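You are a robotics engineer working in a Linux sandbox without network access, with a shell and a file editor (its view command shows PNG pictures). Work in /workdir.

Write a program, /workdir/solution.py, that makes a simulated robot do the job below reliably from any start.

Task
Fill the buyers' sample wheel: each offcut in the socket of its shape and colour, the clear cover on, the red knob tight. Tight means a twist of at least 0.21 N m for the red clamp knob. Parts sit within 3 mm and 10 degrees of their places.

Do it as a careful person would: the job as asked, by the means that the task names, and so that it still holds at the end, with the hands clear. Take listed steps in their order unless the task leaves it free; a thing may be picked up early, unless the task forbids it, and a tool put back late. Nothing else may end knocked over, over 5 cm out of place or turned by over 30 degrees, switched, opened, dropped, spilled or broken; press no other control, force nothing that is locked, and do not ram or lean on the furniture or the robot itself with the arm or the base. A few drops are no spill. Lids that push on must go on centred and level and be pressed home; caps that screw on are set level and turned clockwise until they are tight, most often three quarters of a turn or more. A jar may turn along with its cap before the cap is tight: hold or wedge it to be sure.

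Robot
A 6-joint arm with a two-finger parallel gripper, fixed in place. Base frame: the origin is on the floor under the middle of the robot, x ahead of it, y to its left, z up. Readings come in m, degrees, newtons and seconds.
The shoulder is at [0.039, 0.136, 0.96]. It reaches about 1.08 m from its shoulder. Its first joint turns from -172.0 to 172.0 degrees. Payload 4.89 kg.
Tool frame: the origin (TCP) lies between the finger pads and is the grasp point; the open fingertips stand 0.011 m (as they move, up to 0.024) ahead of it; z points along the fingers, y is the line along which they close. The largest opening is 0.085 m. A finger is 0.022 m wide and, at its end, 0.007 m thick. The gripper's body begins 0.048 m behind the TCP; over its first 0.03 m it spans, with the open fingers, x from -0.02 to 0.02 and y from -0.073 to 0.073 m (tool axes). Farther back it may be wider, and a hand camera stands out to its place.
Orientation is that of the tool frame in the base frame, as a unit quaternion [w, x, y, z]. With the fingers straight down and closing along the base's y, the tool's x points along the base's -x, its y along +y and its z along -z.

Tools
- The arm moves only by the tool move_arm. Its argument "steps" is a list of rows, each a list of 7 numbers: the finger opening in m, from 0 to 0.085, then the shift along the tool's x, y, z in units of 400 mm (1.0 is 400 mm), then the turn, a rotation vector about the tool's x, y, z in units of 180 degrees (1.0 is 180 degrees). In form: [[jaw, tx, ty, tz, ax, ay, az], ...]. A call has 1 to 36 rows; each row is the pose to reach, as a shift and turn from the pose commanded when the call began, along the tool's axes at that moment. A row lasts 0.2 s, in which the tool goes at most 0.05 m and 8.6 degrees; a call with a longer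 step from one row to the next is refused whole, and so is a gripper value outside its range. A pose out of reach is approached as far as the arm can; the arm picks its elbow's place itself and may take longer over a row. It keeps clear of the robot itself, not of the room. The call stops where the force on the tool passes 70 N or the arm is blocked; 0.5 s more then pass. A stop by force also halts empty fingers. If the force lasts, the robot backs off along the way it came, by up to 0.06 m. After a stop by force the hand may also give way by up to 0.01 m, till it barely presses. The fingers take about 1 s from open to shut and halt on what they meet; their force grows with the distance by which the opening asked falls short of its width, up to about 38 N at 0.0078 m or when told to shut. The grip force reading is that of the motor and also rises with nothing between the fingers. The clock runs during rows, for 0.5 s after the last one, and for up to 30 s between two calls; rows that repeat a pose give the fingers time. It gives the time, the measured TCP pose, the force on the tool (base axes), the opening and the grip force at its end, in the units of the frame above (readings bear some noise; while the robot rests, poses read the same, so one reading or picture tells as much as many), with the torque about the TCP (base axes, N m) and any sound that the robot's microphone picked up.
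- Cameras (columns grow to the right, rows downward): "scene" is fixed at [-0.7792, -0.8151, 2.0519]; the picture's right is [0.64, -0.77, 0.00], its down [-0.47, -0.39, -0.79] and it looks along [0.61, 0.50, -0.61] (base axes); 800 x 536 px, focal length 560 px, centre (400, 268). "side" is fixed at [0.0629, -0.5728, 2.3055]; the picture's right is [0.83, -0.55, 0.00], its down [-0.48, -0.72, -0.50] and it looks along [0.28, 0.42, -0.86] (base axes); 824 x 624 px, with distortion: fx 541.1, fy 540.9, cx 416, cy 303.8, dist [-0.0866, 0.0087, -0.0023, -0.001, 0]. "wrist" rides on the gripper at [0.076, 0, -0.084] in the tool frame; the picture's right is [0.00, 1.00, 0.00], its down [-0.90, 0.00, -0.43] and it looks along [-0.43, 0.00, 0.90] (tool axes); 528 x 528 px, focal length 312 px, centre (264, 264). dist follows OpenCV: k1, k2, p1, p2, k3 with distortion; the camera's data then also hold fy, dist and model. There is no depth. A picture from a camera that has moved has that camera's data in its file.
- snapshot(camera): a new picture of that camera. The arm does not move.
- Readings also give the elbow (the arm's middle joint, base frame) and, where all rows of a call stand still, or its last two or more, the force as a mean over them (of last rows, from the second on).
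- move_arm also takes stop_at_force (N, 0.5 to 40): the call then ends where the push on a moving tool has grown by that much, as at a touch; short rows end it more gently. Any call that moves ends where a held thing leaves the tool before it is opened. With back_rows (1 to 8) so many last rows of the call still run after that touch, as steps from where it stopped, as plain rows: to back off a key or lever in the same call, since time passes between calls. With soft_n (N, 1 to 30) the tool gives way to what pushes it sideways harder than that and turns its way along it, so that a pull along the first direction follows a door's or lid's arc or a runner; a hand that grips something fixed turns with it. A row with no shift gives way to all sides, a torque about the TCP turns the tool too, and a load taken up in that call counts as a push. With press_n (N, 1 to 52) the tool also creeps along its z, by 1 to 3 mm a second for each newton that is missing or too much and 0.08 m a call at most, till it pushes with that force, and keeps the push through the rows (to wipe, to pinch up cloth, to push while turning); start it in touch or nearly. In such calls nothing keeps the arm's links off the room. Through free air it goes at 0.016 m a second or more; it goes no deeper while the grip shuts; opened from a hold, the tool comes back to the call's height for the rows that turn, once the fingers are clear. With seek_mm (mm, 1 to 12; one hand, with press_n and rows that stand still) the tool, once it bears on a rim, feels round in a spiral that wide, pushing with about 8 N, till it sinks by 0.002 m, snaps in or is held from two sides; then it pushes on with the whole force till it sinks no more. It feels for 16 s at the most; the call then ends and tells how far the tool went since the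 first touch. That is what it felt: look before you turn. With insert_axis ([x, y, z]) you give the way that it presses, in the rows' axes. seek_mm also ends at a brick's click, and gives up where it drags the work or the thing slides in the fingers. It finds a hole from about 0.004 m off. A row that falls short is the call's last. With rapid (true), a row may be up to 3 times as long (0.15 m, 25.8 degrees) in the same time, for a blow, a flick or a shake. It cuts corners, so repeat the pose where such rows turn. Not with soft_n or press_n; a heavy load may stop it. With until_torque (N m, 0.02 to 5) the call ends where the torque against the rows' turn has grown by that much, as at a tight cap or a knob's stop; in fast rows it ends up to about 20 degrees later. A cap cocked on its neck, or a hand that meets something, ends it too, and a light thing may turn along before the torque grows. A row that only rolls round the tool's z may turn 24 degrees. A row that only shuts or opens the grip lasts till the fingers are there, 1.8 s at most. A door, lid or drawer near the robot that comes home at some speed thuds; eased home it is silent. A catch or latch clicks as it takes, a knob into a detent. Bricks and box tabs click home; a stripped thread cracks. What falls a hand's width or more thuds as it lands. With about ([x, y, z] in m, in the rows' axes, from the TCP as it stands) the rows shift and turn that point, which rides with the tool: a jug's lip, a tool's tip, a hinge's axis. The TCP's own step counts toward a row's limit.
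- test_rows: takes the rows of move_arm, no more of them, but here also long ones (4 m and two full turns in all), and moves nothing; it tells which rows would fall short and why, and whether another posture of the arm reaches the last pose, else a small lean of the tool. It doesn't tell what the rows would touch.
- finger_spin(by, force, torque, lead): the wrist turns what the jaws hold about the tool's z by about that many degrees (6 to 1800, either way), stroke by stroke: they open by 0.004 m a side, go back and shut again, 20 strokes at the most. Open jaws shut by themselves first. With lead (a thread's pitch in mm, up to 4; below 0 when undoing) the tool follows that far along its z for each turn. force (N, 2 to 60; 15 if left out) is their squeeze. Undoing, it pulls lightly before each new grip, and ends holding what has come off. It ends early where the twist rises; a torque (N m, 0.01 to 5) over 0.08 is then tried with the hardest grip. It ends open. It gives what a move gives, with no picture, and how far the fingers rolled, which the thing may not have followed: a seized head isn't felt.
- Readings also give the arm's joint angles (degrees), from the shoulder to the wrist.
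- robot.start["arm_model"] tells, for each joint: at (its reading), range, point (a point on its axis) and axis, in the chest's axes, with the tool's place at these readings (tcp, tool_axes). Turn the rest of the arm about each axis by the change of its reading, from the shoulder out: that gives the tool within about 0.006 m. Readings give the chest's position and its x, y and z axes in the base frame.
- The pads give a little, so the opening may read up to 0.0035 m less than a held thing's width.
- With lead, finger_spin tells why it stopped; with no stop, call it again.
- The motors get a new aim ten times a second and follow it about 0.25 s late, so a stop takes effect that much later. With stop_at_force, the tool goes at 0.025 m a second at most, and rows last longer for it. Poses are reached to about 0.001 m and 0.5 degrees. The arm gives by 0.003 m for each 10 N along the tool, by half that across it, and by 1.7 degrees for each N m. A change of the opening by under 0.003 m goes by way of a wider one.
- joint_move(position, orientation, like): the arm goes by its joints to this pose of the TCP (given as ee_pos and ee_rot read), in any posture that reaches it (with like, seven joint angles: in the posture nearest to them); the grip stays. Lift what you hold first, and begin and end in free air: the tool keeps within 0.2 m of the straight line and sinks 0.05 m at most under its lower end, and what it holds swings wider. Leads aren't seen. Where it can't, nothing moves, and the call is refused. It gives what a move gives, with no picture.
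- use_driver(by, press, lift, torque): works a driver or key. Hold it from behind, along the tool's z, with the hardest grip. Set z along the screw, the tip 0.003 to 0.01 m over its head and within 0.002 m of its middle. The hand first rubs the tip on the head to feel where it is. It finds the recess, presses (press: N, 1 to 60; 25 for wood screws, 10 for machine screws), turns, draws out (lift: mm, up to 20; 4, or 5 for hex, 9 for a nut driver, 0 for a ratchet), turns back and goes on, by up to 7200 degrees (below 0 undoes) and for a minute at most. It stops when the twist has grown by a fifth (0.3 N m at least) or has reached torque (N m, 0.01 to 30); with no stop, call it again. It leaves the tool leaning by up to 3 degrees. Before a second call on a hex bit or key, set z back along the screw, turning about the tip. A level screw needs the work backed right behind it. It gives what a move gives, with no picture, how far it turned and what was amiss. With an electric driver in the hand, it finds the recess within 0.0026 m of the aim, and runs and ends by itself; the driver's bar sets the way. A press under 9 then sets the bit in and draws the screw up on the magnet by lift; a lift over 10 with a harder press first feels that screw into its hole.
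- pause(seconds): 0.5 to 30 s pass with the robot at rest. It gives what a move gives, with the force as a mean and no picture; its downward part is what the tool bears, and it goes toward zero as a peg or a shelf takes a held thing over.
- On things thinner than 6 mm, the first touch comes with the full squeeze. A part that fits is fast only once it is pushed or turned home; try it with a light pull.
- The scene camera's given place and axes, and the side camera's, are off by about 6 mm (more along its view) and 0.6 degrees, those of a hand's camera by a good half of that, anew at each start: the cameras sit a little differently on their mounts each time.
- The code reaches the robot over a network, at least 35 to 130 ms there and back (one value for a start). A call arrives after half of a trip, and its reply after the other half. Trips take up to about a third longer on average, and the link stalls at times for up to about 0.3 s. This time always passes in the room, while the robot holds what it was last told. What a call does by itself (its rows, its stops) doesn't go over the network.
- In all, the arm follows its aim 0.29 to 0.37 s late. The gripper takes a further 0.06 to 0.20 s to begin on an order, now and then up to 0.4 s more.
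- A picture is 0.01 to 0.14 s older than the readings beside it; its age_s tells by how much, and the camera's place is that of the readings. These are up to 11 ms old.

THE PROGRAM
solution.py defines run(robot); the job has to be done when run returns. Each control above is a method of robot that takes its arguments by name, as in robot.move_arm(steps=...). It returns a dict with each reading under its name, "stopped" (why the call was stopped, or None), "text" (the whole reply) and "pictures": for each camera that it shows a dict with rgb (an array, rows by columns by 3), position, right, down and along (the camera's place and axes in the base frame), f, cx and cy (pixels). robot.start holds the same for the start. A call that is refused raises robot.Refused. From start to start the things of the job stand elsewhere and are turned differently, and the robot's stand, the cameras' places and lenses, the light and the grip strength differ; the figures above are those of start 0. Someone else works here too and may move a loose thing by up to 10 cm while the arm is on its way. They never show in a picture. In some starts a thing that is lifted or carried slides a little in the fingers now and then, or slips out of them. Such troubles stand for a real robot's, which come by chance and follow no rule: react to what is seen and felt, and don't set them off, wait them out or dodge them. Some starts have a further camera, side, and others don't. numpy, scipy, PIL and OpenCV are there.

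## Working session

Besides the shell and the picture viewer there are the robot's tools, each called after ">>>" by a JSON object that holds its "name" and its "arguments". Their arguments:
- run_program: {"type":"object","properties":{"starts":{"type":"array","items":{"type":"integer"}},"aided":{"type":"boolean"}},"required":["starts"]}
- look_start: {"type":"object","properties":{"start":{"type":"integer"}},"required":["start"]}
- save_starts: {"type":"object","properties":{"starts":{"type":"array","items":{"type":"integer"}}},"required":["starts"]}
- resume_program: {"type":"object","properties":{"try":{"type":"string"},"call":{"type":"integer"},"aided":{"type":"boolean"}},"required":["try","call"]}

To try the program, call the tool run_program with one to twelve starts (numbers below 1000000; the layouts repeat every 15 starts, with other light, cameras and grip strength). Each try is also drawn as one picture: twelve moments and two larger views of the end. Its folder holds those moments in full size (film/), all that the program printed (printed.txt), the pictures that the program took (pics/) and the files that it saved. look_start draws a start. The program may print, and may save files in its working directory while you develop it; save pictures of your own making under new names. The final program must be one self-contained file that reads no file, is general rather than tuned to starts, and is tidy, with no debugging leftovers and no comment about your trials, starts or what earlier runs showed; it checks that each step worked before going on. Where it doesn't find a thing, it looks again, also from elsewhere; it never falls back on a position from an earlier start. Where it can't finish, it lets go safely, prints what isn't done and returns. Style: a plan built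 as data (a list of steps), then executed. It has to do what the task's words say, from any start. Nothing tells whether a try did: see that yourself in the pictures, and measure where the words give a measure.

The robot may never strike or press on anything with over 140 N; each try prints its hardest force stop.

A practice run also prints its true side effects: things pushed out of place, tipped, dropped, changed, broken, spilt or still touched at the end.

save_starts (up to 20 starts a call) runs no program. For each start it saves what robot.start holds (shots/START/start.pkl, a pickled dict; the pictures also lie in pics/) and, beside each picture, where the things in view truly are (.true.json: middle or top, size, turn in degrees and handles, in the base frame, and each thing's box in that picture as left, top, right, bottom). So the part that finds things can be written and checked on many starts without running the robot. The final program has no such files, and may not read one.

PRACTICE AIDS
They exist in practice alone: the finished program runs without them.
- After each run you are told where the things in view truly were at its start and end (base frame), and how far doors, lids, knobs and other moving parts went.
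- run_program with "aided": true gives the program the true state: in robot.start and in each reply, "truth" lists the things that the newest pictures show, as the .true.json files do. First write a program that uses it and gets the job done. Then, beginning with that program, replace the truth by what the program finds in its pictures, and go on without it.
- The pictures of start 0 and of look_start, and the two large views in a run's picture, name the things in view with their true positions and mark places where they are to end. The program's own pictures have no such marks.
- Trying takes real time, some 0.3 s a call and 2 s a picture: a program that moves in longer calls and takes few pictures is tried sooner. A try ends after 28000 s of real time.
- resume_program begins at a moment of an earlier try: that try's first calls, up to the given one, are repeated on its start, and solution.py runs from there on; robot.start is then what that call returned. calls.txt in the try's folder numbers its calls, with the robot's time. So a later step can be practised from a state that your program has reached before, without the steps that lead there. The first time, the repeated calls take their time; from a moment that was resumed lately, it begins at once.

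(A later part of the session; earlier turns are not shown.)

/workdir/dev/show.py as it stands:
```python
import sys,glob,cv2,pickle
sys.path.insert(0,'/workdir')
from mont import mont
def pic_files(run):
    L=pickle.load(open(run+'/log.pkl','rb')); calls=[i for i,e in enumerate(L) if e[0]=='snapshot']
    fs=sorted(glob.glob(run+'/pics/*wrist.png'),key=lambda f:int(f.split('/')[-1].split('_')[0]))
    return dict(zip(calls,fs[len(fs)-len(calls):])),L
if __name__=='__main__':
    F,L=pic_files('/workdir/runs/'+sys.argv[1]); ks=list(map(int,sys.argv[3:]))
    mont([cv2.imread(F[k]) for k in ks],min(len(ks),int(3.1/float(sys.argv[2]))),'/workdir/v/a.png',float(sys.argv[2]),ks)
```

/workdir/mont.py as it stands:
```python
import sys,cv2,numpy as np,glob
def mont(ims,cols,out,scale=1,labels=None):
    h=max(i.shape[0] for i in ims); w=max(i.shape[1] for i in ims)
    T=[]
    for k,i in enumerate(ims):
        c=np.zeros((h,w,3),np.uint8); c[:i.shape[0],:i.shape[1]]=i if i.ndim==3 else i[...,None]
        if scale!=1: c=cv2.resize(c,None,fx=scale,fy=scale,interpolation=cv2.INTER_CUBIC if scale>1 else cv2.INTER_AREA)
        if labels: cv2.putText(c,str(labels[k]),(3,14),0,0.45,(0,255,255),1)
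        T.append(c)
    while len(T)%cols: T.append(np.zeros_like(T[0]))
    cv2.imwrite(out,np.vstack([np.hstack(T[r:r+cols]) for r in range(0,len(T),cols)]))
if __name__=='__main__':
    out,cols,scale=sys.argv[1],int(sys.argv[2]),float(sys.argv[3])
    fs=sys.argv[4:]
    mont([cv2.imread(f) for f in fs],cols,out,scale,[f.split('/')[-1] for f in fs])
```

```bash
cd /workdir
cat > dev/tr.sh <<'E'
#!/bin/bash
# tr.sh RUN FROM_CALL TO_CALL : compact trace
awk -v a=$2 -v b=$3 '/^  #/{n=substr($1,2)+0} n>=a&&n<=b' /workdir/runs/$1/trace.txt | grep -v "snapshot\|^sightings\|^fit_wheel" | sed 's/; the commanded pose.*//; s/mean force: \[[^]]*\]//; s/the force on the tool changed by as much as was asked/TOUCH/; s/move_arm/mv/; s/{.stop_at_force.: \(.\)}/f\1/; s/  */ /g' | cut -c1-${4:-190}
E
chmod +x dev/tr.sh; grep -n "INJECT\|PRINT" -B1 runs/014_start56/trace.txt | grep -o "#[0-9]*\|INJECT.*\|PRINT.*" | head -16 | tr '\n' ' '; echo; n=$(grep "PRINT the red knob on" -B1 runs/014_start56/trace.txt | grep -o "#[0-9]*" | tr -d '#'); dev/tr.sh 014_start56 $n $((n+75)) | grep -v "mv.*w 0.085"
```

```text
#216 INJECT zinc triangle #220 PRINT the zinc triangle in its socket: the zinc triangle left the fingers #303 INJECT clear cover #307 PRINT the clear cover on: the clear cover left the fingers #368 INJECT red clamp knob #372 PRINT the red knob on the stud: the red clamp knob left the fingers #494 PRINT the red knob tight: the knob did not get tight: the grip shut on nothing #506 PRINT the red knob tight: the knob did not get tight: the grip shut on nothing 
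 #372 mv 1 t 562.2 [0.8191, -0.3727, 0.9209] F [-0.2, 0.1, 0.3] w 0.0 20.1 
PRINT the red knob on the stud: the red clamp knob left the fingers
 #373 mv 1 t 563.2 [0.8191, -0.3726, 0.9207] F [-0.2, 0.6, -0.2] w 0.0 19.5 
 #374 mv 22 t 568.4 [0.7953, -0.3576, 0.937] F [-0.1, -0.1, -0.1] w 0.0849 0.0 
 #376 mv 12 t 571.7 [0.8216, -0.3644, 0.9383] F [-0.5, 0.0, -0.2] w 0.0849 0.1 
 #378 mv 13 t 575.3 [0.8094, -0.3678, 0.9371] F [-0.6, 0.1, -0.6] w 0.0849 0.0 
 #380 mv 13 t 578.8 [0.8139, -0.3822, 0.9374] F [0.7, 0.1, 0.4] w 0.0849 0.0 
is_at red clam False m 0.21 d [ 0.1 0.2 -2.9] TRUE [0.833, -0.43, 0.812] yaw 16.0 tilt 91
verify red clam m 0.85 d [ 0.1 -0.2 -0. ] [ 834.5 -434.8 811.5] yaw 174.2 tilt 42.1 TRUE [0.833, -0.43, 0.812] yaw 16.0 tilt 91
find_fallen red clam m 0.85 [ 834.5 -434.8 811.5] yaw 174.2 tilt 42.1 TRUE [0.833, -0.43, 0.812] yaw 16.0 tilt 91
 #382 mv 36 t 592.4 [0.4747, -0.6103, 1.0344] F [0.6, 0.9, 0.6] w 0.0849 0.1 
 #383 mv 8 t 594.7 [0.3976, -0.6585, 1.0566] F [0.0, -0.3, 0.6] w 0.0849 0.0 
 #385 mv 6 t 596.9 [0.6129, -0.4927, 1.0598] F [0.1, 0.7, -0.6] w 0.0849 0.2 
 #387 mv 6 t 599.2 [0.7503, -0.2687, 1.0515] F [0.7, -0.1, -1.0] w 0.0849 0.0 
 #389 mv 7 t 601.7 [0.8001, 0.0036, 1.0601] F [0.1, 0.0, 1.2] w 0.0849 0.0 
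 #391 mv 6 t 604.0 [0.7515, 0.2686, 1.0588] F [-0.3, -0.3, 0.2] w 0.0849 0.1 
 #393 mv 28 t 610.6 [0.5079, 0.2186, 1.0337] F [-0.6, -0.5, -0.1] w 0.0849 0.1 
 #395 mv 5 t 612.5 [0.5542, 0.0176, 1.0316] F [0.2, 0.0, 0.3] w 0.0849 0.0 
 #397 mv 5 t 614.6 [0.5248, -0.1804, 1.0367] F [-0.1, 0.3, -0.2] w 0.0849 0.1 
 #399 mv 4 t 616.5 [0.4288, -0.3294, 1.0373] F [-0.3, -0.1, -0.2] w 0.0849 0.0 
 #401 mv 5 t 618.5 [0.2775, -0.4502, 1.0327] F [-0.9, 1.0, 0.0] w 0.0849 0.1 
verify red clam m 0.93 d [-0. -0.1 0. ] [ 835.1 -434.4 811.9] yaw -113.3 tilt 39.7 TRUE [0.833, -0.43, 0.812] yaw 16.0 tilt 91
find_fallen red clam m 0.93 [ 835.1 -434.4 811.9] yaw -113.3 tilt 39.7 TRUE [0.833, -0.43, 0.812] yaw 16.0 tilt 91
 #403 mv 19 t 639.3 [0.8152, -0.4179, 0.9341] F [0.4, 0.5, 0.4] w 0.0849 0.0 
 #405 mv 11 t 642.4 [0.8238, -0.4182, 0.9385] F [-0.8, 0.4, 0.0] w 0.0849 0.1 
 #407 mv 14 t 646.1 [0.8289, -0.4338, 0.9361] F [0.3, 0.7, -0.6] w 0.0849 0.0 
 #409 mv 14 t 649.8 [0.8116, -0.4363, 0.9363] F [0.2, 0.5, 0.1] w 0.0849 0.1 
verify red clam m 0.80 d [ 0.2 0.1 -0. ] [ 833.5 -433.6 806. ] yaw 15.9 tilt 10.4 TRUE [0.833, -0.43, 0.812] yaw 16.0 tilt 91
find_fallen red clam m 0.79 [ 833.5 -433.6 806. ] yaw 15.9 tilt 10.4 TRUE [0.833, -0.43, 0.812] yaw 16.0 tilt 91
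 #411 mv 17 t 659.5 [0.3948, -0.4304, 1.043] F [0.0, -0.8, -0.9] w 0.0849 0.1 
 #413 mv 5 t 661.7 [0.53, -0.2829, 1.0451] F [-0.7, 0.6, 0.9] w 0.0849 0.1 
 #415 mv 5 t 663.7 [0.5959, -0.0957, 1.0436] F [0.5, -0.2, 0.4] w 0.0849 0.0 
 #417 mv 5 t 665.6 [0.599, 0.1039, 1.0434] F [-0.5, 0.5, -0.3] w 0.0849 0.0 
 #419 mv 27 t 672.1 [0.8389, 0.1399, 1.0299] F [-0.6, -0.2, 0.7] w 0.0849 0.0 
 #421 mv 7 t 674.5 [0.836, -0.1513, 1.027] F [0.3, 0.5, -0.7] w 0.0849 0.0 
 #423 mv 7 t 676.8 [0.7322, -0.4124, 1.03] F [0.4, 0.3, 0.0] w 0.0849 0.2 
 #425 mv 7 t 679.3 [0.5386, -0.6319, 1.0287] F [-0.8, -1.5, -0.1] w 0.0849 0.0 
verify red clam m 0.92 d [ 0.1 -0.1 -0. ] [ 833.9 -435.4 810.3] yaw 46.9 tilt 34.1 TRUE [0.833, -0.43, 0.812] yaw 16.0 tilt 91
find_fallen red clam m 0.92 [ 833.9 -435.4 810.3] yaw 46.9 tilt 34.1 TRUE [0.833, -0.43, 0.812] yaw 16.0 tilt 91
 #427 mv 8 t 695.8 [0.8128, -0.4215, 0.9332] F [0.6, -0.8, -1.0] w 0.0849 0.0 
 #429 mv 11 t 698.9 [0.817, -0.4179, 0.9397] F [-1.0, -0.5, -0.3] w 0.0849 0.1 
 #431 mv 14 t 702.6 [0.8254, -0.4361, 0.9375] F [0.8, 0.1, -0.6] w 0.0849 0.1 
 #433 mv 14 t 706.3 [0.8078, -0.4359, 0.9353] F [0.2, 0.3, -0.1] w 0.0849 0.1 
verify red clam m 0.76 d [ 0.1 -0.1 0. ] [ 834.1 -432.7 808.4] yaw -4.9 tilt 14.1 TRUE [0.833, -0.43, 0.812] yaw 16.0 tilt 91
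find_fallen red clam m 0.76 [ 834.1 -432.7 808.4] yaw -4.9 tilt 14.1 TRUE [0.833, -0.43, 0.812] yaw 16.0 tilt 91
plan_move red clamp knob NONE
plan_move red clamp knob cost 9 exact 0 w 31.8 o 42.8 lean 35
 #435 mv 20 t 716.9 [0.8178, -0.4098, 0.8994] F [0.0, -0.1, 0.2] w 0.0426 0.0 
verify red clam m 0.96 d [-1.4 3.2 -0. ] [ 833.1 -431.6 811.5] yaw 174.2 tilt 42.1 TRUE [0.833, -0.43, 0.812] yaw 16.0 tilt 91
verify red clam m 0.96 d [-1.4 3.2 -0. ] [ 833.1 -431.6 811.5] yaw 174.2 tilt 42.1 TRUE [0.833, -0.43, 0.812] yaw 16.0 tilt 91
 #437 mv 1 t 718.1 [0.8288, -0.4279, 0.8679] F [-0.2, -0.1, 0.4] w 0.0426 0.0 
verify red clam m 0.98 d [-0.1 0.1 -0. ] [ 833. -431.5 811.5] yaw 174.2 tilt 42.1 TRUE [0.833, -0.43, 0.812] yaw 16.0 tilt 91
verify red clam m 0.98 d [-0.1 0.1 -0. ] [ 833. -431.5 811.5] yaw 174.2 tilt 42.1 TRUE [0.833, -0.43, 0.812] yaw 16.0 tilt 91
 #439 mv 1 t 719.3 [0.8281, -0.4222, 0.8653] F [0.3, -0.7, -1.4] w 0.0426 0.1 
 #440 mv 9 f4 t 721.9 [0.8277, -0.4217, 0.825] F [-0.2, 0.1, 0.9] w 0.0426 0.0 
verify red clam m 0.67 d [ 0.9 -1.6 0. ] [ 833.9 -433.1 811.5] yaw 174.2 tilt 42.1 TRUE [0.833, -0.43, 0.812] yaw 16.0 tilt 91
 #442 mv 1 t 723.0 [0.8287, -0.4246, 0.8255] F [0.2, 0.3, 0.2] w 0.0426 0.0 
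 #443 mv 1 t 724.4 [0.8282, -0.4248, 0.8253] F [-0.1, 0.2, -0.9] w 0.0344 23.5 
 #445 mv 4 t 726.1 [0.8305, -0.4242, 0.8903] F [-0.3, 0.7, -0.6] w 0.0344 23.9 
find_held d [ 0.1 -0. 0. ] rv[ 0. 0. -0.] m 0.41 [ 835.6 -432.6 876.6] yaw 173.9 tilt 41.9 TRUE [0.835, -0.43, 0.878] yaw 17.0 tilt 91
 #447 mv 9 t 729.0 [0.6191, -0.3815, 0.8332] F [0.4, -0.2, 0.7] w 0.0344 24.0 
```

```bash
cd /workdir && n=$(grep "INJECT" -B1 runs/014_start61/trace.txt | grep -o "#[0-9]*" | tr -d '#'); dev/tr.sh 014_start61 $((n+4)) $((n+40)) | grep -v "mv.*w 0.085"
```

```text
 #246 mv 1 t 395.6 [0.9084, -0.1361, 0.8604] F [0.6, -0.4, 0.0] w 0.0002 19.1 
PRINT the zinc triangle in its socket: the zinc triangle left the fingers
 #247 mv 1 t 396.6 [0.9081, -0.135, 0.8789] F [-0.1, 0.1, 0.1] w 0.0002 19.0 
verify zinc tri m 1.27 d [-0.1 -0.1 0. ] [ 865.5 -137.6 752.6] yaw 121.0 tilt 90.0 TRUE [0.867, -0.138, 0.751] yaw -59.0 tilt 90
find_fallen zinc tri m 1.27 [ 865.5 -137.6 752.6] yaw 121.0 tilt 90.0 TRUE [0.867, -0.138, 0.751] yaw -59.0 tilt 90
plan_move zinc triangle NONE
plan_move zinc triangle cost 22 exact 0 w 40.0 o 51.0 lean 6
 #256 mv 20 t 447.6 [0.8614, -0.1327, 0.8496] F [0.2, -0.5, -0.3] w 0.0511 0.0 
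verify zinc tri m 1.09 d [ 1. -1.1 0. ] [ 866.5 -138.6 752.6] yaw 121.3 tilt 90.0 TRUE [0.867, -0.138, 0.751] yaw -59.0 tilt 90
verify zinc tri m 1.09 d [ 1. -1.1 0. ] [ 866.5 -138.6 752.6] yaw 121.3 tilt 90.0 TRUE [0.867, -0.138, 0.751] yaw -59.0 tilt 90
 #258 mv 1 t 448.9 [0.8659, -0.1373, 0.8096] F [0.8, 0.6, -0.2] w 0.0511 0.2 
verify zinc tri m 1.16 d [-0.2 -0.3 -0. ] [ 866.4 -139. 752.6] yaw 120.9 tilt 90.0 TRUE [0.867, -0.138, 0.751] yaw -59.0 tilt 90
verify zinc tri m 1.16 d [-0.2 -0.3 -0. ] [ 866.4 -139. 752.6] yaw 120.9 tilt 90.0 TRUE [0.867, -0.138, 0.751] yaw -59.0 tilt 90
 #260 mv 1 t 450.2 [0.8654, -0.1377, 0.8093] F [0.2, -0.2, 0.1] w 0.0511 0.0 
 #261 mv 9 f4 t 452.8 [0.8644, -0.1378, 0.7689] F [0.5, 0.4, 0.7] w 0.0511 0.1 
verify zinc tri m 1.09 d [ 0.4 -0.8 0. ] [ 866.7 -139.7 752.6] yaw 121.6 tilt 90.0 TRUE [0.867, -0.138, 0.751] yaw -59.0 tilt 90
 #263 mv 1 t 454.0 [0.8663, -0.1375, 0.7679] F [0.3, 0.9, 0.2] w 0.0511 0.1 
 #264 mv 1 t 456.0 [0.8663, -0.1375, 0.7682] F [0.7, -0.8, 0.1] w 0.0401 24.3 
 #266 mv 4 t 457.7 [0.8658, -0.1372, 0.8343] F [0.8, -0.9, -1.1] w 0.0401 24.3 
find_held d [-0.1 0. -0.2] rv[0. 5.1 0. ] m 0.99 [ 867.5 -139.9 819.4] yaw 121.7 tilt 89.8 TRUE [0.867, -0.139, 0.818] yaw -58.0 tilt 90
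PRINT the zinc triangle in its socket: there is no room to put the zinc triangle down
 #268 mv 3 t 459.4 [0.8665, -0.1387, 0.8788] F [-0.8, -0.4, -1.0] w 0.0401 24.7 
find_held d [ 0. -0. 0.] rv[-0. -0. -0.] m 1.01 [ 868. -141.4 863.6] yaw 121.7 tilt 89.9 TRUE [0.867, -0.14, 0.862] yaw -58.0 tilt 90
PRINT the zinc triangle in its socket: there is no room to put the zinc triangle down
 #270 mv 1 t 460.8 [0.8673, -0.1376, 0.8804] F [-0.3, 0.2, -2.2] w 0.0401 24.2 
find_held d [0.1 0. 0. ] rv[-0. -0.1 -0. ] m 0.97 [ 868.4 -140.2 865.2] yaw 121.7 tilt 89.9 TRUE [0.868, -0.139, 0.864] yaw -58.0 tilt 90
PRINT the zinc triangle in its socket: there is no room to put the zinc triangle down
 #272 mv 1 t 462.1 [0.8672, -0.1377, 0.8804] F [0.1, 0.1, -1.2] w 0.0401 24.0 
find_held d [ 0.3 -0. 1.9] rv[ 0. 10. 0.] m 1.02 [ 868.7 -140.7 863.3] yaw 121.7 tilt 89.9 TRUE [0.868, -0.139, 0.864] yaw -58.0 tilt 90
PRINT the zinc triangle in its socket: there is no room to put the zinc triangle down
 #274 mv 1 t 463.3 [0.8672, -0.1377, 0.8804] F [-0.2, -0.1, -1.8] w 0.0401 23.8 
find_held d [0.1 0. 0. ] rv[0. 0. 0.] m 1.01 [ 868.7 -140.6 863.2] yaw 121.7 tilt 89.9 TRUE [0.868, -0.139, 0.864] yaw -58.0 tilt 90
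PRINT the zinc triangle in its socket: there is no room to put the zinc triangle down
 #276 mv 1 t 464.6 [0.8672, -0.1376, 0.8804] F [-0.8, 0.3, -0.4] w 0.0401 24.0 
find_held d [-0. -0. -0.] rv[0. 0.2 0. ] m 1.03 [ 868.7 -140.6 863.3] yaw 121.7 tilt 89.9 TRUE [0.868, -0.139, 0.864] yaw -58.0 tilt 90
PRINT the zinc triangle in its socket: there is no room to put the zinc triangle down
 #278 mv 1 t 465.9 [0.8672, -0.1377, 0.8804] F [0.5, 0.5, -1.1] w 0.0401 24.9 
find_held d [ 0. -0. 0.] rv[-0. -0.1 -0. ] m 1.03 [ 868.7 -140.6 863.2] yaw 121.7 tilt 89.9 TRUE [0.868, -0.139, 0.864] yaw -58.0 tilt 90
PRINT the zinc triangle in its socket: there is no room to put the zinc triangle down
 #280 mv 1 t 467.2 [0.8672, -0.1377, 0.8804] F [0.4, 0.2, 0.1] w 0.0401 24.4 
find_held d [-0. -0. -0.] rv[0. 0.1 0. ] m 1.01 [ 868.7 -140.6 863.3] yaw 121.7 tilt 89.9 TRUE [0.868, -0.139, 0.864] yaw -58.0 tilt 90
PRINT the hand empty and clear: there is no room to put the zinc triangle down
 #282 mv 1 t 468.5 [0.8672, -0.1376, 0.8804] F [0.5, -0.2, -0.5] w 0.0401 24.1 
```

```bash
cd /workdir && dev/tr.sh 014_start56 447 506 260 | grep -v "mv.*w 0.08[45]"; python dev/show.py 014_start56 0.75 375 377 406 410 444 448 487 492
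```

```text
 #447 mv 9 t 729.0 [0.6191, -0.3815, 0.8332] F [0.4, -0.2, 0.7] w 0.0344 24.0 
find_held d [ 0.1 -0. 0.1] rv[ 0. 0. -0.] m 0.52 [ 618.2 -380.1 815.8] yaw -180.0 tilt 0.4 TRUE [0.618, -0.379, 0.818] yaw 104.0 tilt 130
 #449 mv 2 t 730.4 [0.6218, -0.3836, 0.7911] F [-0.8, -0.5, -1.5] w 0.0344 24.1 
 #450 mv 8 f3 t 732.3 [0.6209, -0.3812, 0.7718] F [-0.2, 0.6, 0.5] w 0.0344 23.7 stopped in row 6: TOUCH
 #451 mv 1 t 733.6 [0.621, -0.3812, 0.7718] F [0.7, 0.3, -0.2] w 0.0397 0.2 
 #452 mv 4 t 735.2 [0.6201, -0.3813, 0.8389] F [0.3, 0.1, 0.5] w 0.0397 0.0 
set_down done
plan_move red clamp knob cost 0 exact 1 w 32.0 o 43.0 lean 0
 #453 mv 2 t 736.4 [0.6206, -0.3802, 0.8452] F [0.7, 0.6, 0.3] w 0.0436 0.0 
verify red clam m 0.28 d [ 0.2 -0.2 -0. ] [ 620.2 -380.2 749. ] yaw -45.0 tilt 0.0 TRUE [0.625, -0.391, 0.749] yaw 107.0 tilt 180
verify red clam m 1.22 d [ 0.3 -0.2 -0. ] [ 624.3 -389.7 749. ] yaw -45.0 tilt 0.0 TRUE [0.625, -0.391, 0.749] yaw 107.0 tilt 180
plan_move red clamp knob cost 0 exact 1 w 32.0 o 43.0 lean 0
 #455 mv 1 t 737.6 [0.6231, -0.3891, 0.8462] F [-0.3, -0.2, 0.1] w 0.0436 0.1 
verify red clam m 1.21 d [ 0.2 0. -0. ] [ 624.5 -389.6 749. ] yaw -45.0 tilt 0.0 TRUE [0.625, -0.391, 0.749] yaw 107.0 tilt 180
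verify red clam m 1.21 d [ 0.2 0. -0. ] [ 624.5 -389.6 749. ] yaw -45.0 tilt 0.0 TRUE [0.625, -0.391, 0.749] yaw 107.0 tilt 180
 #457 mv 1 t 738.8 [0.6244, -0.3893, 0.8095] F [1.5, -0.6, 0.8] w 0.0436 0.0 
verify red clam m 1.12 d [-0.4 0.1 -0. ] [ 624.1 -389.6 749. ] yaw -45.0 tilt 0.0 TRUE [0.625, -0.391, 0.749] yaw 107.0 tilt 180
verify red clam m 1.11 d [ 0.2 -0.4 -0. ] [ 624.1 -389.6 749. ] yaw -45.0 tilt 0.0 TRUE [0.625, -0.391, 0.749] yaw 107.0 tilt 180
 #459 mv 1 t 740.1 [0.6242, -0.3896, 0.8054] F [0.2, -0.1, -0.5] w 0.0436 0.0 
 #460 mv 8 f4 t 742.5 [0.6258, -0.3882, 0.7662] F [1.2, -0.5, -0.1] w 0.0436 0.1 
verify red clam m 0.90 d [0.1 0.3 0. ] [ 624.2 -389.2 749. ] yaw -45.0 tilt 0.0 TRUE [0.625, -0.391, 0.749] yaw 107.0 tilt 180
 #462 mv 1 t 743.6 [0.6229, -0.3893, 0.765] F [0.2, -0.1, -0.9] w 0.0436 0.1 
 #463 mv 1 t 745.6 [0.6229, -0.3894, 0.7651] F [0.3, -0.1, -0.3] w 0.0319 23.7 
 #465 mv 4 t 747.3 [0.6235, -0.3918, 0.8322] F [-0.3, 0.2, 0.3] w 0.0319 23.9 
 #466 mv 9 t 750.0 [0.82, -0.3676, 0.916] F [-0.4, -0.4, 0.0] w 0.0319 23.6 
find_held d [0. 0. 0.] rv[-0. -0. 0.] m 0.52 [ 820.4 -367.9 899.7] yaw -38.9 tilt 0.1 TRUE [0.822, -0.369, 0.9] yaw 112.0 tilt 180
 #468 mv 10 f6 t 753.0 [0.8164, -0.3667, 0.8673] F [-0.1, -0.6, -0.6] w 0.0319 23.5 
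find_held d [-0. 0. 0.] rv[-0. -0. 0.] m 0.49 [ 817. -367.1 850.9] yaw -39.4 tilt 0.1 TRUE [0.818, -0.368, 0.851] yaw 112.0 tilt 180
 #470 mv 2 f6 t 754.3 [0.8176, -0.368, 0.8617] F [-0.6, -0.3, -1.0] w 0.0319 23.2 
find_held d [-0. 0. 0.] rv[-0. -0. 0.] m 0.45 [ 817.9 -368.3 845.4] yaw -38.9 tilt 0.1 TRUE [0.819, -0.37, 0.846] yaw 112.0 tilt 180
 #472 mv 1 f6 t 755.5 [0.8182, -0.3674, 0.8607] F [0.1, 0.3, -0.7] w 0.0319 24.2 
 #473 mv 3 f6 t 756.7 [0.8187, -0.3672, 0.8572] F [0.0, -0.4, 0.6] w 0.0319 23.9 stopped in row 3: TOUCH
find_held d [-0. 0. -0.] rv[-0. -0. 0.] m 0.50 [ 819.3 -367.5 840.7] yaw -38.9 tilt 0.1 TRUE [0.821, -0.369, 0.841] yaw 112.0 tilt 179
 #475 mv 5 {'press_n': 10, 'seek_mm': 4} t 761.5 [0.8165, -0.3657, 0.8428] F [0.4, -0.3, 0.9] w 0.0319 23.8 / the tool went since the first touch: [-0.0018, 0.0015, -0.0144] / stopped in row 5: it sank and bears again, or is held from two sides
find_held d [0. 0. 0.] rv[ 0. -0. -0.] m 0.54 [ 817.5 -366.3 826.7] yaw -38.9 tilt 0.7 TRUE [0.819, -0.367, 0.827] yaw 112.0 tilt 180
 #477 mv 1 t 763.3 [0.8165, -0.3656, 0.8428] F [0.2, -0.7, 0.1] w 0.0404 0.0 
 #478 mv 4 t 764.8 [0.8181, -0.3653, 0.9075] F [-0.5, 0.6, -0.7] w 0.0404 0.0 
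is_at red clam False m 0.60 d [ 0.2 -0.4 0.6] TRUE [0.819, -0.367, 0.826] yaw 112.0 tilt 180
is_at red clam True m 0.77 d [ 0.4 -0.4 0.4] TRUE [0.819, -0.367, 0.826] yaw 112.0 tilt 180
 #488 mv 14 t 784.5 [0.818, -0.3679, 0.8781] F [0.1, -0.6, 0.4] w 0.0436 0.1 
 #490 mv 6 f4 t 786.6 [0.8187, -0.3683, 0.8535] F [-0.7, 0.9, 1.0] w 0.0436 0.0 
 #492 mv 1 t 787.8 [0.8172, -0.3683, 0.8524] F [0.8, -0.2, -0.9] w 0.0436 0.1 
 #493 finger_spin 0 {'by': 720, 'force': 20, 'torque': 0.3, 'lead': 1.25} t 790.8 [0.8175, -0.3679, 0.8594] F [0.8, 0.9, 0.4] w 0.0 19.3 / fingers rolled: 0.0 / strokes: 0 / stopped: the grip shut on nothing
 #494 mv 3 t 792.1 [0.8171, -0.3691, 0.9004] F [0.7, 0.2, -0.4] w 0.0426 0.0 
PRINT the red knob tight: the knob did not get tight: the grip shut on nothing
 #495 mv 1 t 793.1 [0.8171, -0.369, 0.9004] F [0.0, -0.3, -0.4] w 0.0426 0.1 
 #500 mv 2 t 805.9 [0.8164, -0.3669, 0.8762] F [0.4, 0.6, 0.5] w 0.0429 0.1 
 #502 mv 5 f4 t 807.9 [0.8198, -0.3679, 0.8538] F [0.1, -0.6, -0.1] w 0.0429 0.0 
 #504 mv 1 t 809.0 [0.8182, -0.3675, 0.8526] F [0.7, 0.6, -0.2] w 0.0429 0.0 
 #505 finger_spin 0 {'by': 720, 'force': 20, 'torque': 0.3, 'lead': 1.25} t 811.4 [0.8179, -0.3675, 0.8593] F [-0.1, -0.1, 0.3] w 0.0001 13.9 / fingers rolled: 0.0 / strokes: 0 / stopped: the grip shut on nothing
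 #506 mv 3 t 812.8 [0.8172, -0.3686, 0.8983] F [-0.1, -0.5, 0.2] w 0.043 0.2 
PRINT the red knob tight: the knob did not get tight: the grip shut on nothingTraceback (most recent call last):
  File "/workdir/dev/show.py", line 10, in <module>
    mont([cv2.imread(F[k]) for k in ks],min(len(ks),int(3.1/float(sys.argv[2]))),'/workdir/v/a.png',float(sys.argv[2]),ks)
                     ~^^^
KeyError: 492
```

```bash
cd /workdir; ls dev dev/parts; wc -l dev/parts/*; cat dev/build.sh
```

```text
dev:
__pycache__
all.py
ba.py
build.sh
cal13.pkl
cand.pkl
collect.py
data.py
devrun.py
drops.py
exp_drop.py
exp_inject.py
fallen_0.pkl
fallen_1.pkl
fallen_10.pkl
fallen_11.pkl
fallen_12.pkl
fallen_13.pkl
fallen_14.pkl
fallen_15.pkl
fallen_16.pkl
fallen_17.pkl
fallen_18.pkl
fallen_19.pkl
fallen_2.pkl
fallen_20.pkl
fallen_21.pkl
fallen_22.pkl
fallen_23.pkl
fallen_24.pkl
fallen_25.pkl
fallen_26.pkl
fallen_27.pkl
fallen_28.pkl
fallen_29.pkl
fallen_3.pkl
fallen_30.pkl
fallen_31.pkl
fallen_32.pkl
fallen_33.pkl
fallen_34.pkl
fallen_35.pkl
fallen_36.pkl
fallen_37.pkl
fallen_38.pkl
fallen_39.pkl
fallen_4.pkl
fallen_40.pkl
fallen_41.pkl
fallen_42.pkl
fallen_43.pkl
fallen_5.pkl
fallen_6.pkl
fallen_7.pkl
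fallen_8.pkl
fallen_9.pkl
held.pkl
held.py
kin0.py
lib.py
mounts.pkl
parts
parts_v1
show.py
sight.pkl
t1.py
t10.py
t11.py
t12.py
t13.py
t2.py
t20.py
t21.py
t22.py
t23.out
t23.py
t24.py
t25.py
t26.py
t27.py
t28.py
t3.py
t4.py
t5.py
t6.py
t7.py
t8.py
t9.py
tr.sh

dev/parts:
10_head.py
20_parts.py
30_arm.py
40_view.py
50_find.py
55_fallen.py
60_room.py
70_job.py
  107 dev/parts/10_head.py
   69 dev/parts/20_parts.py
  149 dev/parts/30_arm.py
  262 dev/parts/40_view.py
  180 dev/parts/50_find.py
  143 dev/parts/55_fallen.py
  247 dev/parts/60_room.py
  464 dev/parts/70_job.py
 1621 total
#!/bin/bash
cd /workdir; cat dev/parts/*.py > solution.py
if [ "$1" != final ]; then cat dev/devrun.py >> solution.py; fi
python -c "import ast;ast.parse(open('/workdir/solution.py').read())"; wc -l solution.py
```

```bash
cd /workdir; cat dev/parts/10_head.py dev/parts/20_parts.py dev/parts/30_arm.py
```

```text
"""Fill the buyers' sample wheel: nine offcuts, the clear cover, the red clamp knob.

The wrist camera surveys the bench and is calibrated on the wheel's labels. Every part is then
located by fitting its model to the pictures, gripped with as little lean as reach and room
allow, checked in the hand, and lowered into its place under force control.
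Lengths are in metres, angles in degrees, poses are 4 x 4 matrices in the base frame.
"""
from dataclasses import dataclass, replace
from functools import cache
from itertools import islice, product

import cv2
import numpy as np
from scipy.spatial.transform import Rotation


class Trouble(Exception):
    """A step did not work out; the text says what was seen or felt."""


class Slipped(Trouble):
    """The part is no longer between the fingers."""


# ---------------------------------------------------------------------------- poses

def shift(x=0.0, y=0.0, z=0.0):
    pose = np.eye(4)
    pose[:3, 3] = x, y, z
    return pose


def turn(x=0.0, y=0.0, z=0.0):
    """A rotation given as a rotation vector in degrees."""
    pose = np.eye(4)
    pose[:3, :3] = cv2.Rodrigues(np.radians([x, y, z]))[0]
    return pose


def pose_of(position, axes):
    pose = shift(*position)
    pose[:3, :3] = axes
    return pose


def inverse(pose):
    return pose_of(-pose[:3, :3].T @ pose[:3, 3], pose[:3, :3].T)


def apply(pose, points):
    return np.asarray(points) @ pose[:3, :3].T + pose[:3, 3]


def rotation_vector(pose):
    return Rotation.from_matrix(pose[:3, :3]).as_rotvec(degrees=True)


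def heading(vector):
    return np.degrees(np.arctan2(vector[1], vector[0]))


def wrap(angle, period=360.0):
    return (angle + period / 2) % period - period / 2


def tilt(pose):
    """Angle between a pose's z axis and the vertical."""
    return np.degrees(np.arccos(np.clip(pose[2, 2], -1, 1)))


def apart(a, b):
    """Horizontal distance between two poses."""
    return np.hypot(*(a[:2, 3] - b[:2, 3]))


def norm(vectors):
    return np.sqrt((np.asarray(vectors) ** 2).sum(-1))


def unit(vectors):
    return vectors / np.maximum(norm(vectors), 1e-12)[..., None]


def cross(a, b):
    return np.array([a[1] * b[2] - a[2] * b[1], a[2] * b[0] - a[0] * b[2], a[0] * b[1] - a[1] * b[0]])


def circle(radius, count):
    angles = np.radians(90 + np.arange(count) * 360 / count)
    return radius * np.c_[np.cos(angles), np.sin(angles)]


def rectangle(width, depth):
    return np.array([[1, 1], [-1, 1], [-1, -1], [1, -1]]) * [width / 2, depth / 2]


def grown(outline, margin):
    """A convex outline with its sides moved outward."""
    normals = unit(np.roll(outline, -1, 0) - outline)[:, ::-1] * [1, -1]
    before = np.roll(normals, 1, 0)
    return outline + margin * (normals + before) / (1 + (normals * before).sum(1, keepdims=True))


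def at_height(outline, z):
    return np.c_[outline, np.full(len(outline), z)]


# ---------------------------------------------------------------------------- the parts

BENCH = 0.74
BENCH_TINT = (-0.19, -0.12, 0)          # a tint is log(R/G), log(B/G), log brightness over the bench's
TRAY_SIZE, TRAY_FLOOR, TRAY_RIM = (0.215, 0.235), 0.004, 0.012
LEAFLET_WIDTH, LEAFLET_DEPTH, LEAFLET_HEIGHT = 0.42, 0.193, 0.265
# The wheel, in its own frame: the origin is on the bench under the post.
WHEEL_RADIUS, WHEEL_TOP, COLLAR_TOP, SOCKET_CIRCLE = 0.108, 0.012, 0.026, 0.066
COLLAR_WALL, SHOULDER_TOP, STUD_TOP = 0.0042, 0.053, 0.092
LABEL_CIRCLE, LABEL_SIZE = 0.097, (0.045, 0.0145)
THREAD_START, THREAD_PITCH_MM = 0.0846, 1.25
TIGHT, TIGHTEN_TO = 0.21, 0.3           # N m


@dataclass(eq=False)
class Part:
    """A convex prism; its frame has the origin in the middle of its foot and z along its axis."""
    name: str
    outline: np.ndarray                 # counterclockwise
    height: float
    symmetry: int                       # equal orientations in a full turn; 0 for a round part
    tint: tuple
    seat: float                         # height of its foot when it has been put on the wheel
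    rim: float                          # height of what its foot has to get past on the way there
    socket: float | None = None         # bearing of its socket on the wheel
    grips: tuple = (0,)                 # turns of the closing line from the part's y
    bare: float = 0.017                 # the fingers keep this far above its foot
    bevel: float = 0.0
    boss: float = 0.0                   # height of a narrower step at its foot
    bore: float = 0.0                   # radius of a hole along its axis
    flange: float = 0.0                 # radius of a disc round its foot
    sunk: float = 0.0                   # height of what is left out when it is matched with a picture


def offcut(name, outline, symmetry, tint, socket, grips=(0,)):
    return Part(name, outline, 0.04, symmetry, tint, WHEEL_TOP, COLLAR_TOP, socket, grips, bevel=0.0007)


HALF_ROUND = np.array([[0.014 * np.cos(a), 0.014 * np.sin(a) - 0.007] for a in np.linspace(0, np.pi, 11)])
OFFCUTS = [                             # in the order that the leaflet shows
    offcut("copper round", circle(0.011, 20), 0, (0.5, -0.54, 0.05), -10),
    offcut("aluminium square", rectangle(0.02, 0.02), 4, (0, 0, 0.55), -50),
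    offcut("brass hexagon", circle(0.0127, 6)[::-1, ::-1], 6, (0.2, -0.77, 0.15), -90),
    offcut("rusty steel flat", rectangle(0.026, 0.014), 2, (0.42, -0.33, -0.1), 110, (0, 90)),
    offcut("nylon rod", circle(0.008, 16), 0, (0, 0, 0.72), 70),
    offcut("cast iron pentagon", circle(0.013, 5), 5, (0.02, 0, -0.4), 30),
    offcut("lead half round", HALF_ROUND, 1, (-0.11, 0.17, 0.15), 230, (0, 90)),
    offcut("bakelite oval", circle(1, 20) * [0.014, 0.0085], 2, (0.92, -0.12, -0.1), 190, (0, 90)),
    offcut("zinc triangle", circle(0.0152, 3), 3, (0, 0, 0.3), 150)]
COVER = Part("clear cover", circle(0.015, 24), 0.024, 0, (0, 0, -0.43), SHOULDER_TOP, STUD_TOP,
             bare=0.0065, bore=0.0045, flange=0.082)
KNOB = Part("red clamp knob", circle(0.016, 24), 0.018, 0, (0.9, -0.18, 0), THREAD_START, STUD_TOP,
            bare=0.003, boss=0.005, bore=0.0042)
PARTS = [*OFFCUTS, COVER, KNOB]


@cache
def upper(part):
    """An offcut without its lower half, which a collar of the same colour hides or mimics."""
    return replace(part, sunk=part.height / 2) if part in OFFCUTS else part


def socket_frame(part):
    """The seated part in the wheel's frame; an offcut's y points at the post."""
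    if part.socket is None:
        return shift(z=part.seat)
    return turn(z=part.socket) @ shift(SOCKET_CIRCLE, 0, part.seat) @ turn(z=90)


# ---------------------------------------------------------------------------- the arm

DOWN = turn(y=180)                      # fingers straight down, closing along the base's y
ARM_BASE = np.array([0.06, 0.0, 0.96])  # where the first two joint axes meet
UPPER_ARM, FOREARM, WRIST_OFFSET, WRIST_LINK, HAND_LENGTH = 0.425, 0.392, 0.134, 0.1, 0.242
LOWEST_JOINTS = np.array([-165, -85, 14, -60, 25, -171])
HIGHEST_JOINTS = np.array([165, 105, 158, 265, 155, 171])
OPEN = 0.085
PAD = shift(z=0.013)                    # about where the pads pinch a part, in the tool frame
NOMINAL_CAMERA = shift(0.077, 0, -0.0857) @ turn(y=-25.5) @ turn(z=90)


def wrist_chain(tool):
    """Joint angles (elbow up) for a tool pose, and the centres of wrist and elbow."""
    along = tool[:3, 2]
    wrist = tool[:3, 3] - HAND_LENGTH * along - ARM_BASE
    q1 = np.arctan2(wrist[1], wrist[0]) - np.arcsin(min(1, WRIST_OFFSET / np.hypot(*wrist[:2])))
    ahead, left = np.array([np.cos(q1), np.sin(q1), 0]), np.array([-np.sin(q1), np.cos(q1), 0])
    link = unit(cross(along, left))
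    inner = wrist - WRIST_LINK * link
    out, up = inner @ ahead, inner[2]
    bend = (out ** 2 + up ** 2 - UPPER_ARM ** 2 - FOREARM ** 2) / (2 * UPPER_ARM * FOREARM)
    q3 = np.arccos(np.clip(bend, -1, 1))
    q2 = np.arctan2(out, up) - np.arctan2(FOREARM * np.sin(q3), UPPER_ARM + FOREARM * np.cos(q3))
    q4 = q2 + q3 + np.arctan2(link[2], link @ ahead)
    q5 = np.arccos(-along @ left)
    zero = cross(link, along)
    q6 = np.arctan2(cross(zero, tool[:3, 1]) @ along, zero @ tool[:3, 1])
    forearm_end = inner - (WRIST_OFFSET - 0.007) * left
    elbow = UPPER_ARM * (np.sin(q2) * ahead + [0, 0, np.cos(q2)])
    centres = np.array([wrist, inner, forearm_end, elbow]) + ARM_BASE
    return np.degrees([q1, q2, q3, q4, q5, q6]), centres


def reachable(tool, slack=0.0):
    joints = wrist_chain(tool)[0]
    return bool(np.all(joints > LOWEST_JOINTS - slack) and np.all(joints < HIGHEST_JOINTS + slack))


def fingertips_ahead(opening):
    """How far the fingertips stand ahead of the TCP; they swing on links of 57 mm."""
    return 0.024 - 0.057 + np.sqrt(0.057 ** 2 - (opening / 2 - 0.006) ** 2)


def lattice(xs, ys, zs, radius):
    return np.array([[x, y, z, radius] for x in xs for y in ys for z in zs])


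def hand_spheres(opening):
    """The gripper and its camera as spheres (x, y, z, radius) in the tool frame."""
    tip, pad = fingertips_ahead(opening), opening / 2
    sides = np.array([-1, 1])
    return np.vstack([
        lattice([-0.0085, 0, 0.0085], sides * (pad + 0.0037), tip - np.array([0.003, 0.009, 0.015]), 0.0037),
        lattice([-0.006, 0.006], sides * (pad + 0.006), tip - np.array([0.023, 0.032]), 0.0065),
        lattice([-0.007, 0.007], sides * (pad + 0.012), [tip - 0.046], 0.012),
        lattice([-0.006, 0.006], sides * (pad + 0.021), [tip - 0.056], 0.013),
        lattice([0], np.linspace(-1, 1, 5) * (0.04 + pad / 3), [-0.068], 0.022),
        lattice([0], sides * 0.04, [-0.095], 0.025),
        lattice([0], [0], [-0.11, -0.15, -0.19], 0.045),
        lattice([0.082], sides * 0.01, [-0.097], 0.028),
        lattice([0.055], [0], [-0.125], 0.022)])


def arm_spheres(tool):
    wrist, inner, forearm_end, elbow = wrist_chain(tool)[1]
    centres = [wrist, inner, (inner + forearm_end) / 2, *np.linspace(forearm_end, elbow, 6)]
    return np.c_[centres, np.full(len(centres), 0.062)]


def placed(pose, spheres):
    return np.c_[apply(pose, spheres[:, :3]), spheres[:, 3]]


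def lean_and_spin(tool):
    """A tool pose as position, lean away from straight down, and spin within the wrist's range."""
    axis = cross([0, 0, -1], tool[:3, 2])
    lean = unit(axis) * np.degrees(np.arctan2(norm(axis), -tool[2, 2]))
    spin = heading((turn(*-lean) @ tool)[:3, 1]) - 90
    joints = wrist_chain(tool)[0]
    around = joints[0] - joints[5]
    return np.r_[tool[:3, 3], lean, around + wrap(spin - around)]


def between(start, goal, step):
    """Poses from start (left out) to goal along a straight line, each one row apart."""
    a, b = lean_and_spin(start), lean_and_spin(goal)
    turning = norm(b[3:6] - a[3:6]) + abs(b[6] - a[6])
    count = int(max(1, np.ceil(norm(b[:3] - a[:3]) / step), np.ceil(turning / 7.5)))
    return [shift(*v[:3]) @ turn(*v[3:6]) @ turn(z=v[6]) @ DOWN for v in np.linspace(a, b, count + 1)[1:]]


def camera_pose(picture):
    axes = np.c_[picture["right"], picture["down"], picture["along"]]
    return pose_of(picture["position"], Rotation.from_matrix(axes).as_matrix())


class Arm:
    """Moves the tool through poses and keeps its latest readings."""

    def __init__(self, robot):
        self.robot = robot
        self.jaw = OPEN
        self.mount = np.eye(4)          # true camera pose relative to the reported one
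        self.camera_samples, self.bench_tints = [], []
        self.read(robot.start)

    def read(self, reply):
        w, x, y, z = reply["ee_rot"]
        self.measured = pose_of(reply["ee_pos"], Rotation.from_quat([x, y, z, w]).as_matrix())
        self.tool = self.measured
        self.opening = reply["grip_width"]
        self.reply = reply
        return reply["stopped"]

    def call(self, control, **arguments):
        try:
            return self.read(getattr(self.robot, control)(**arguments))
        except self.robot.Refused as refusal:
            raise Trouble(f"{control} was refused: {refusal}") from None

    def follow(self, poses, **options):
        """Run through the poses; returns why the arm stopped early, if it did."""
        for first in range(0, len(poses), 36):
            steps = [inverse(self.tool) @ pose for pose in poses[first:first + 36]]
            rows = [[self.jaw, *map(float, step[:3, 3] / 0.4), *map(float, rotation_vector(step) / 180)]
                    for step in steps]
            if stopped := self.call("move_arm", steps=rows, **options):
                return stopped
        return None

    def line(self, goal, step=0.025, **options):
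        return self.follow(between(self.tool, goal, step), **options)

    def set_jaw(self, opening):
        self.jaw = float(np.clip(opening, 0, OPEN))
        self.follow([self.tool])

    def snapshot(self):
        """A wrist picture. Its camera pose is steadier than the TCP reading and refines it."""
        picture = self.robot.snapshot(camera="wrist")["pictures"]["wrist"]
        reported = camera_pose(picture)
        self.camera_samples.append(inverse(self.measured) @ reported)
        samples = np.array(self.camera_samples)
        in_tool = pose_of(samples[:, :3, 3].mean(0), Rotation.from_matrix(samples[:, :3, :3]).mean().as_matrix())
        self.tool = reported @ inverse(in_tool)
        return View(picture, reported, self)
```

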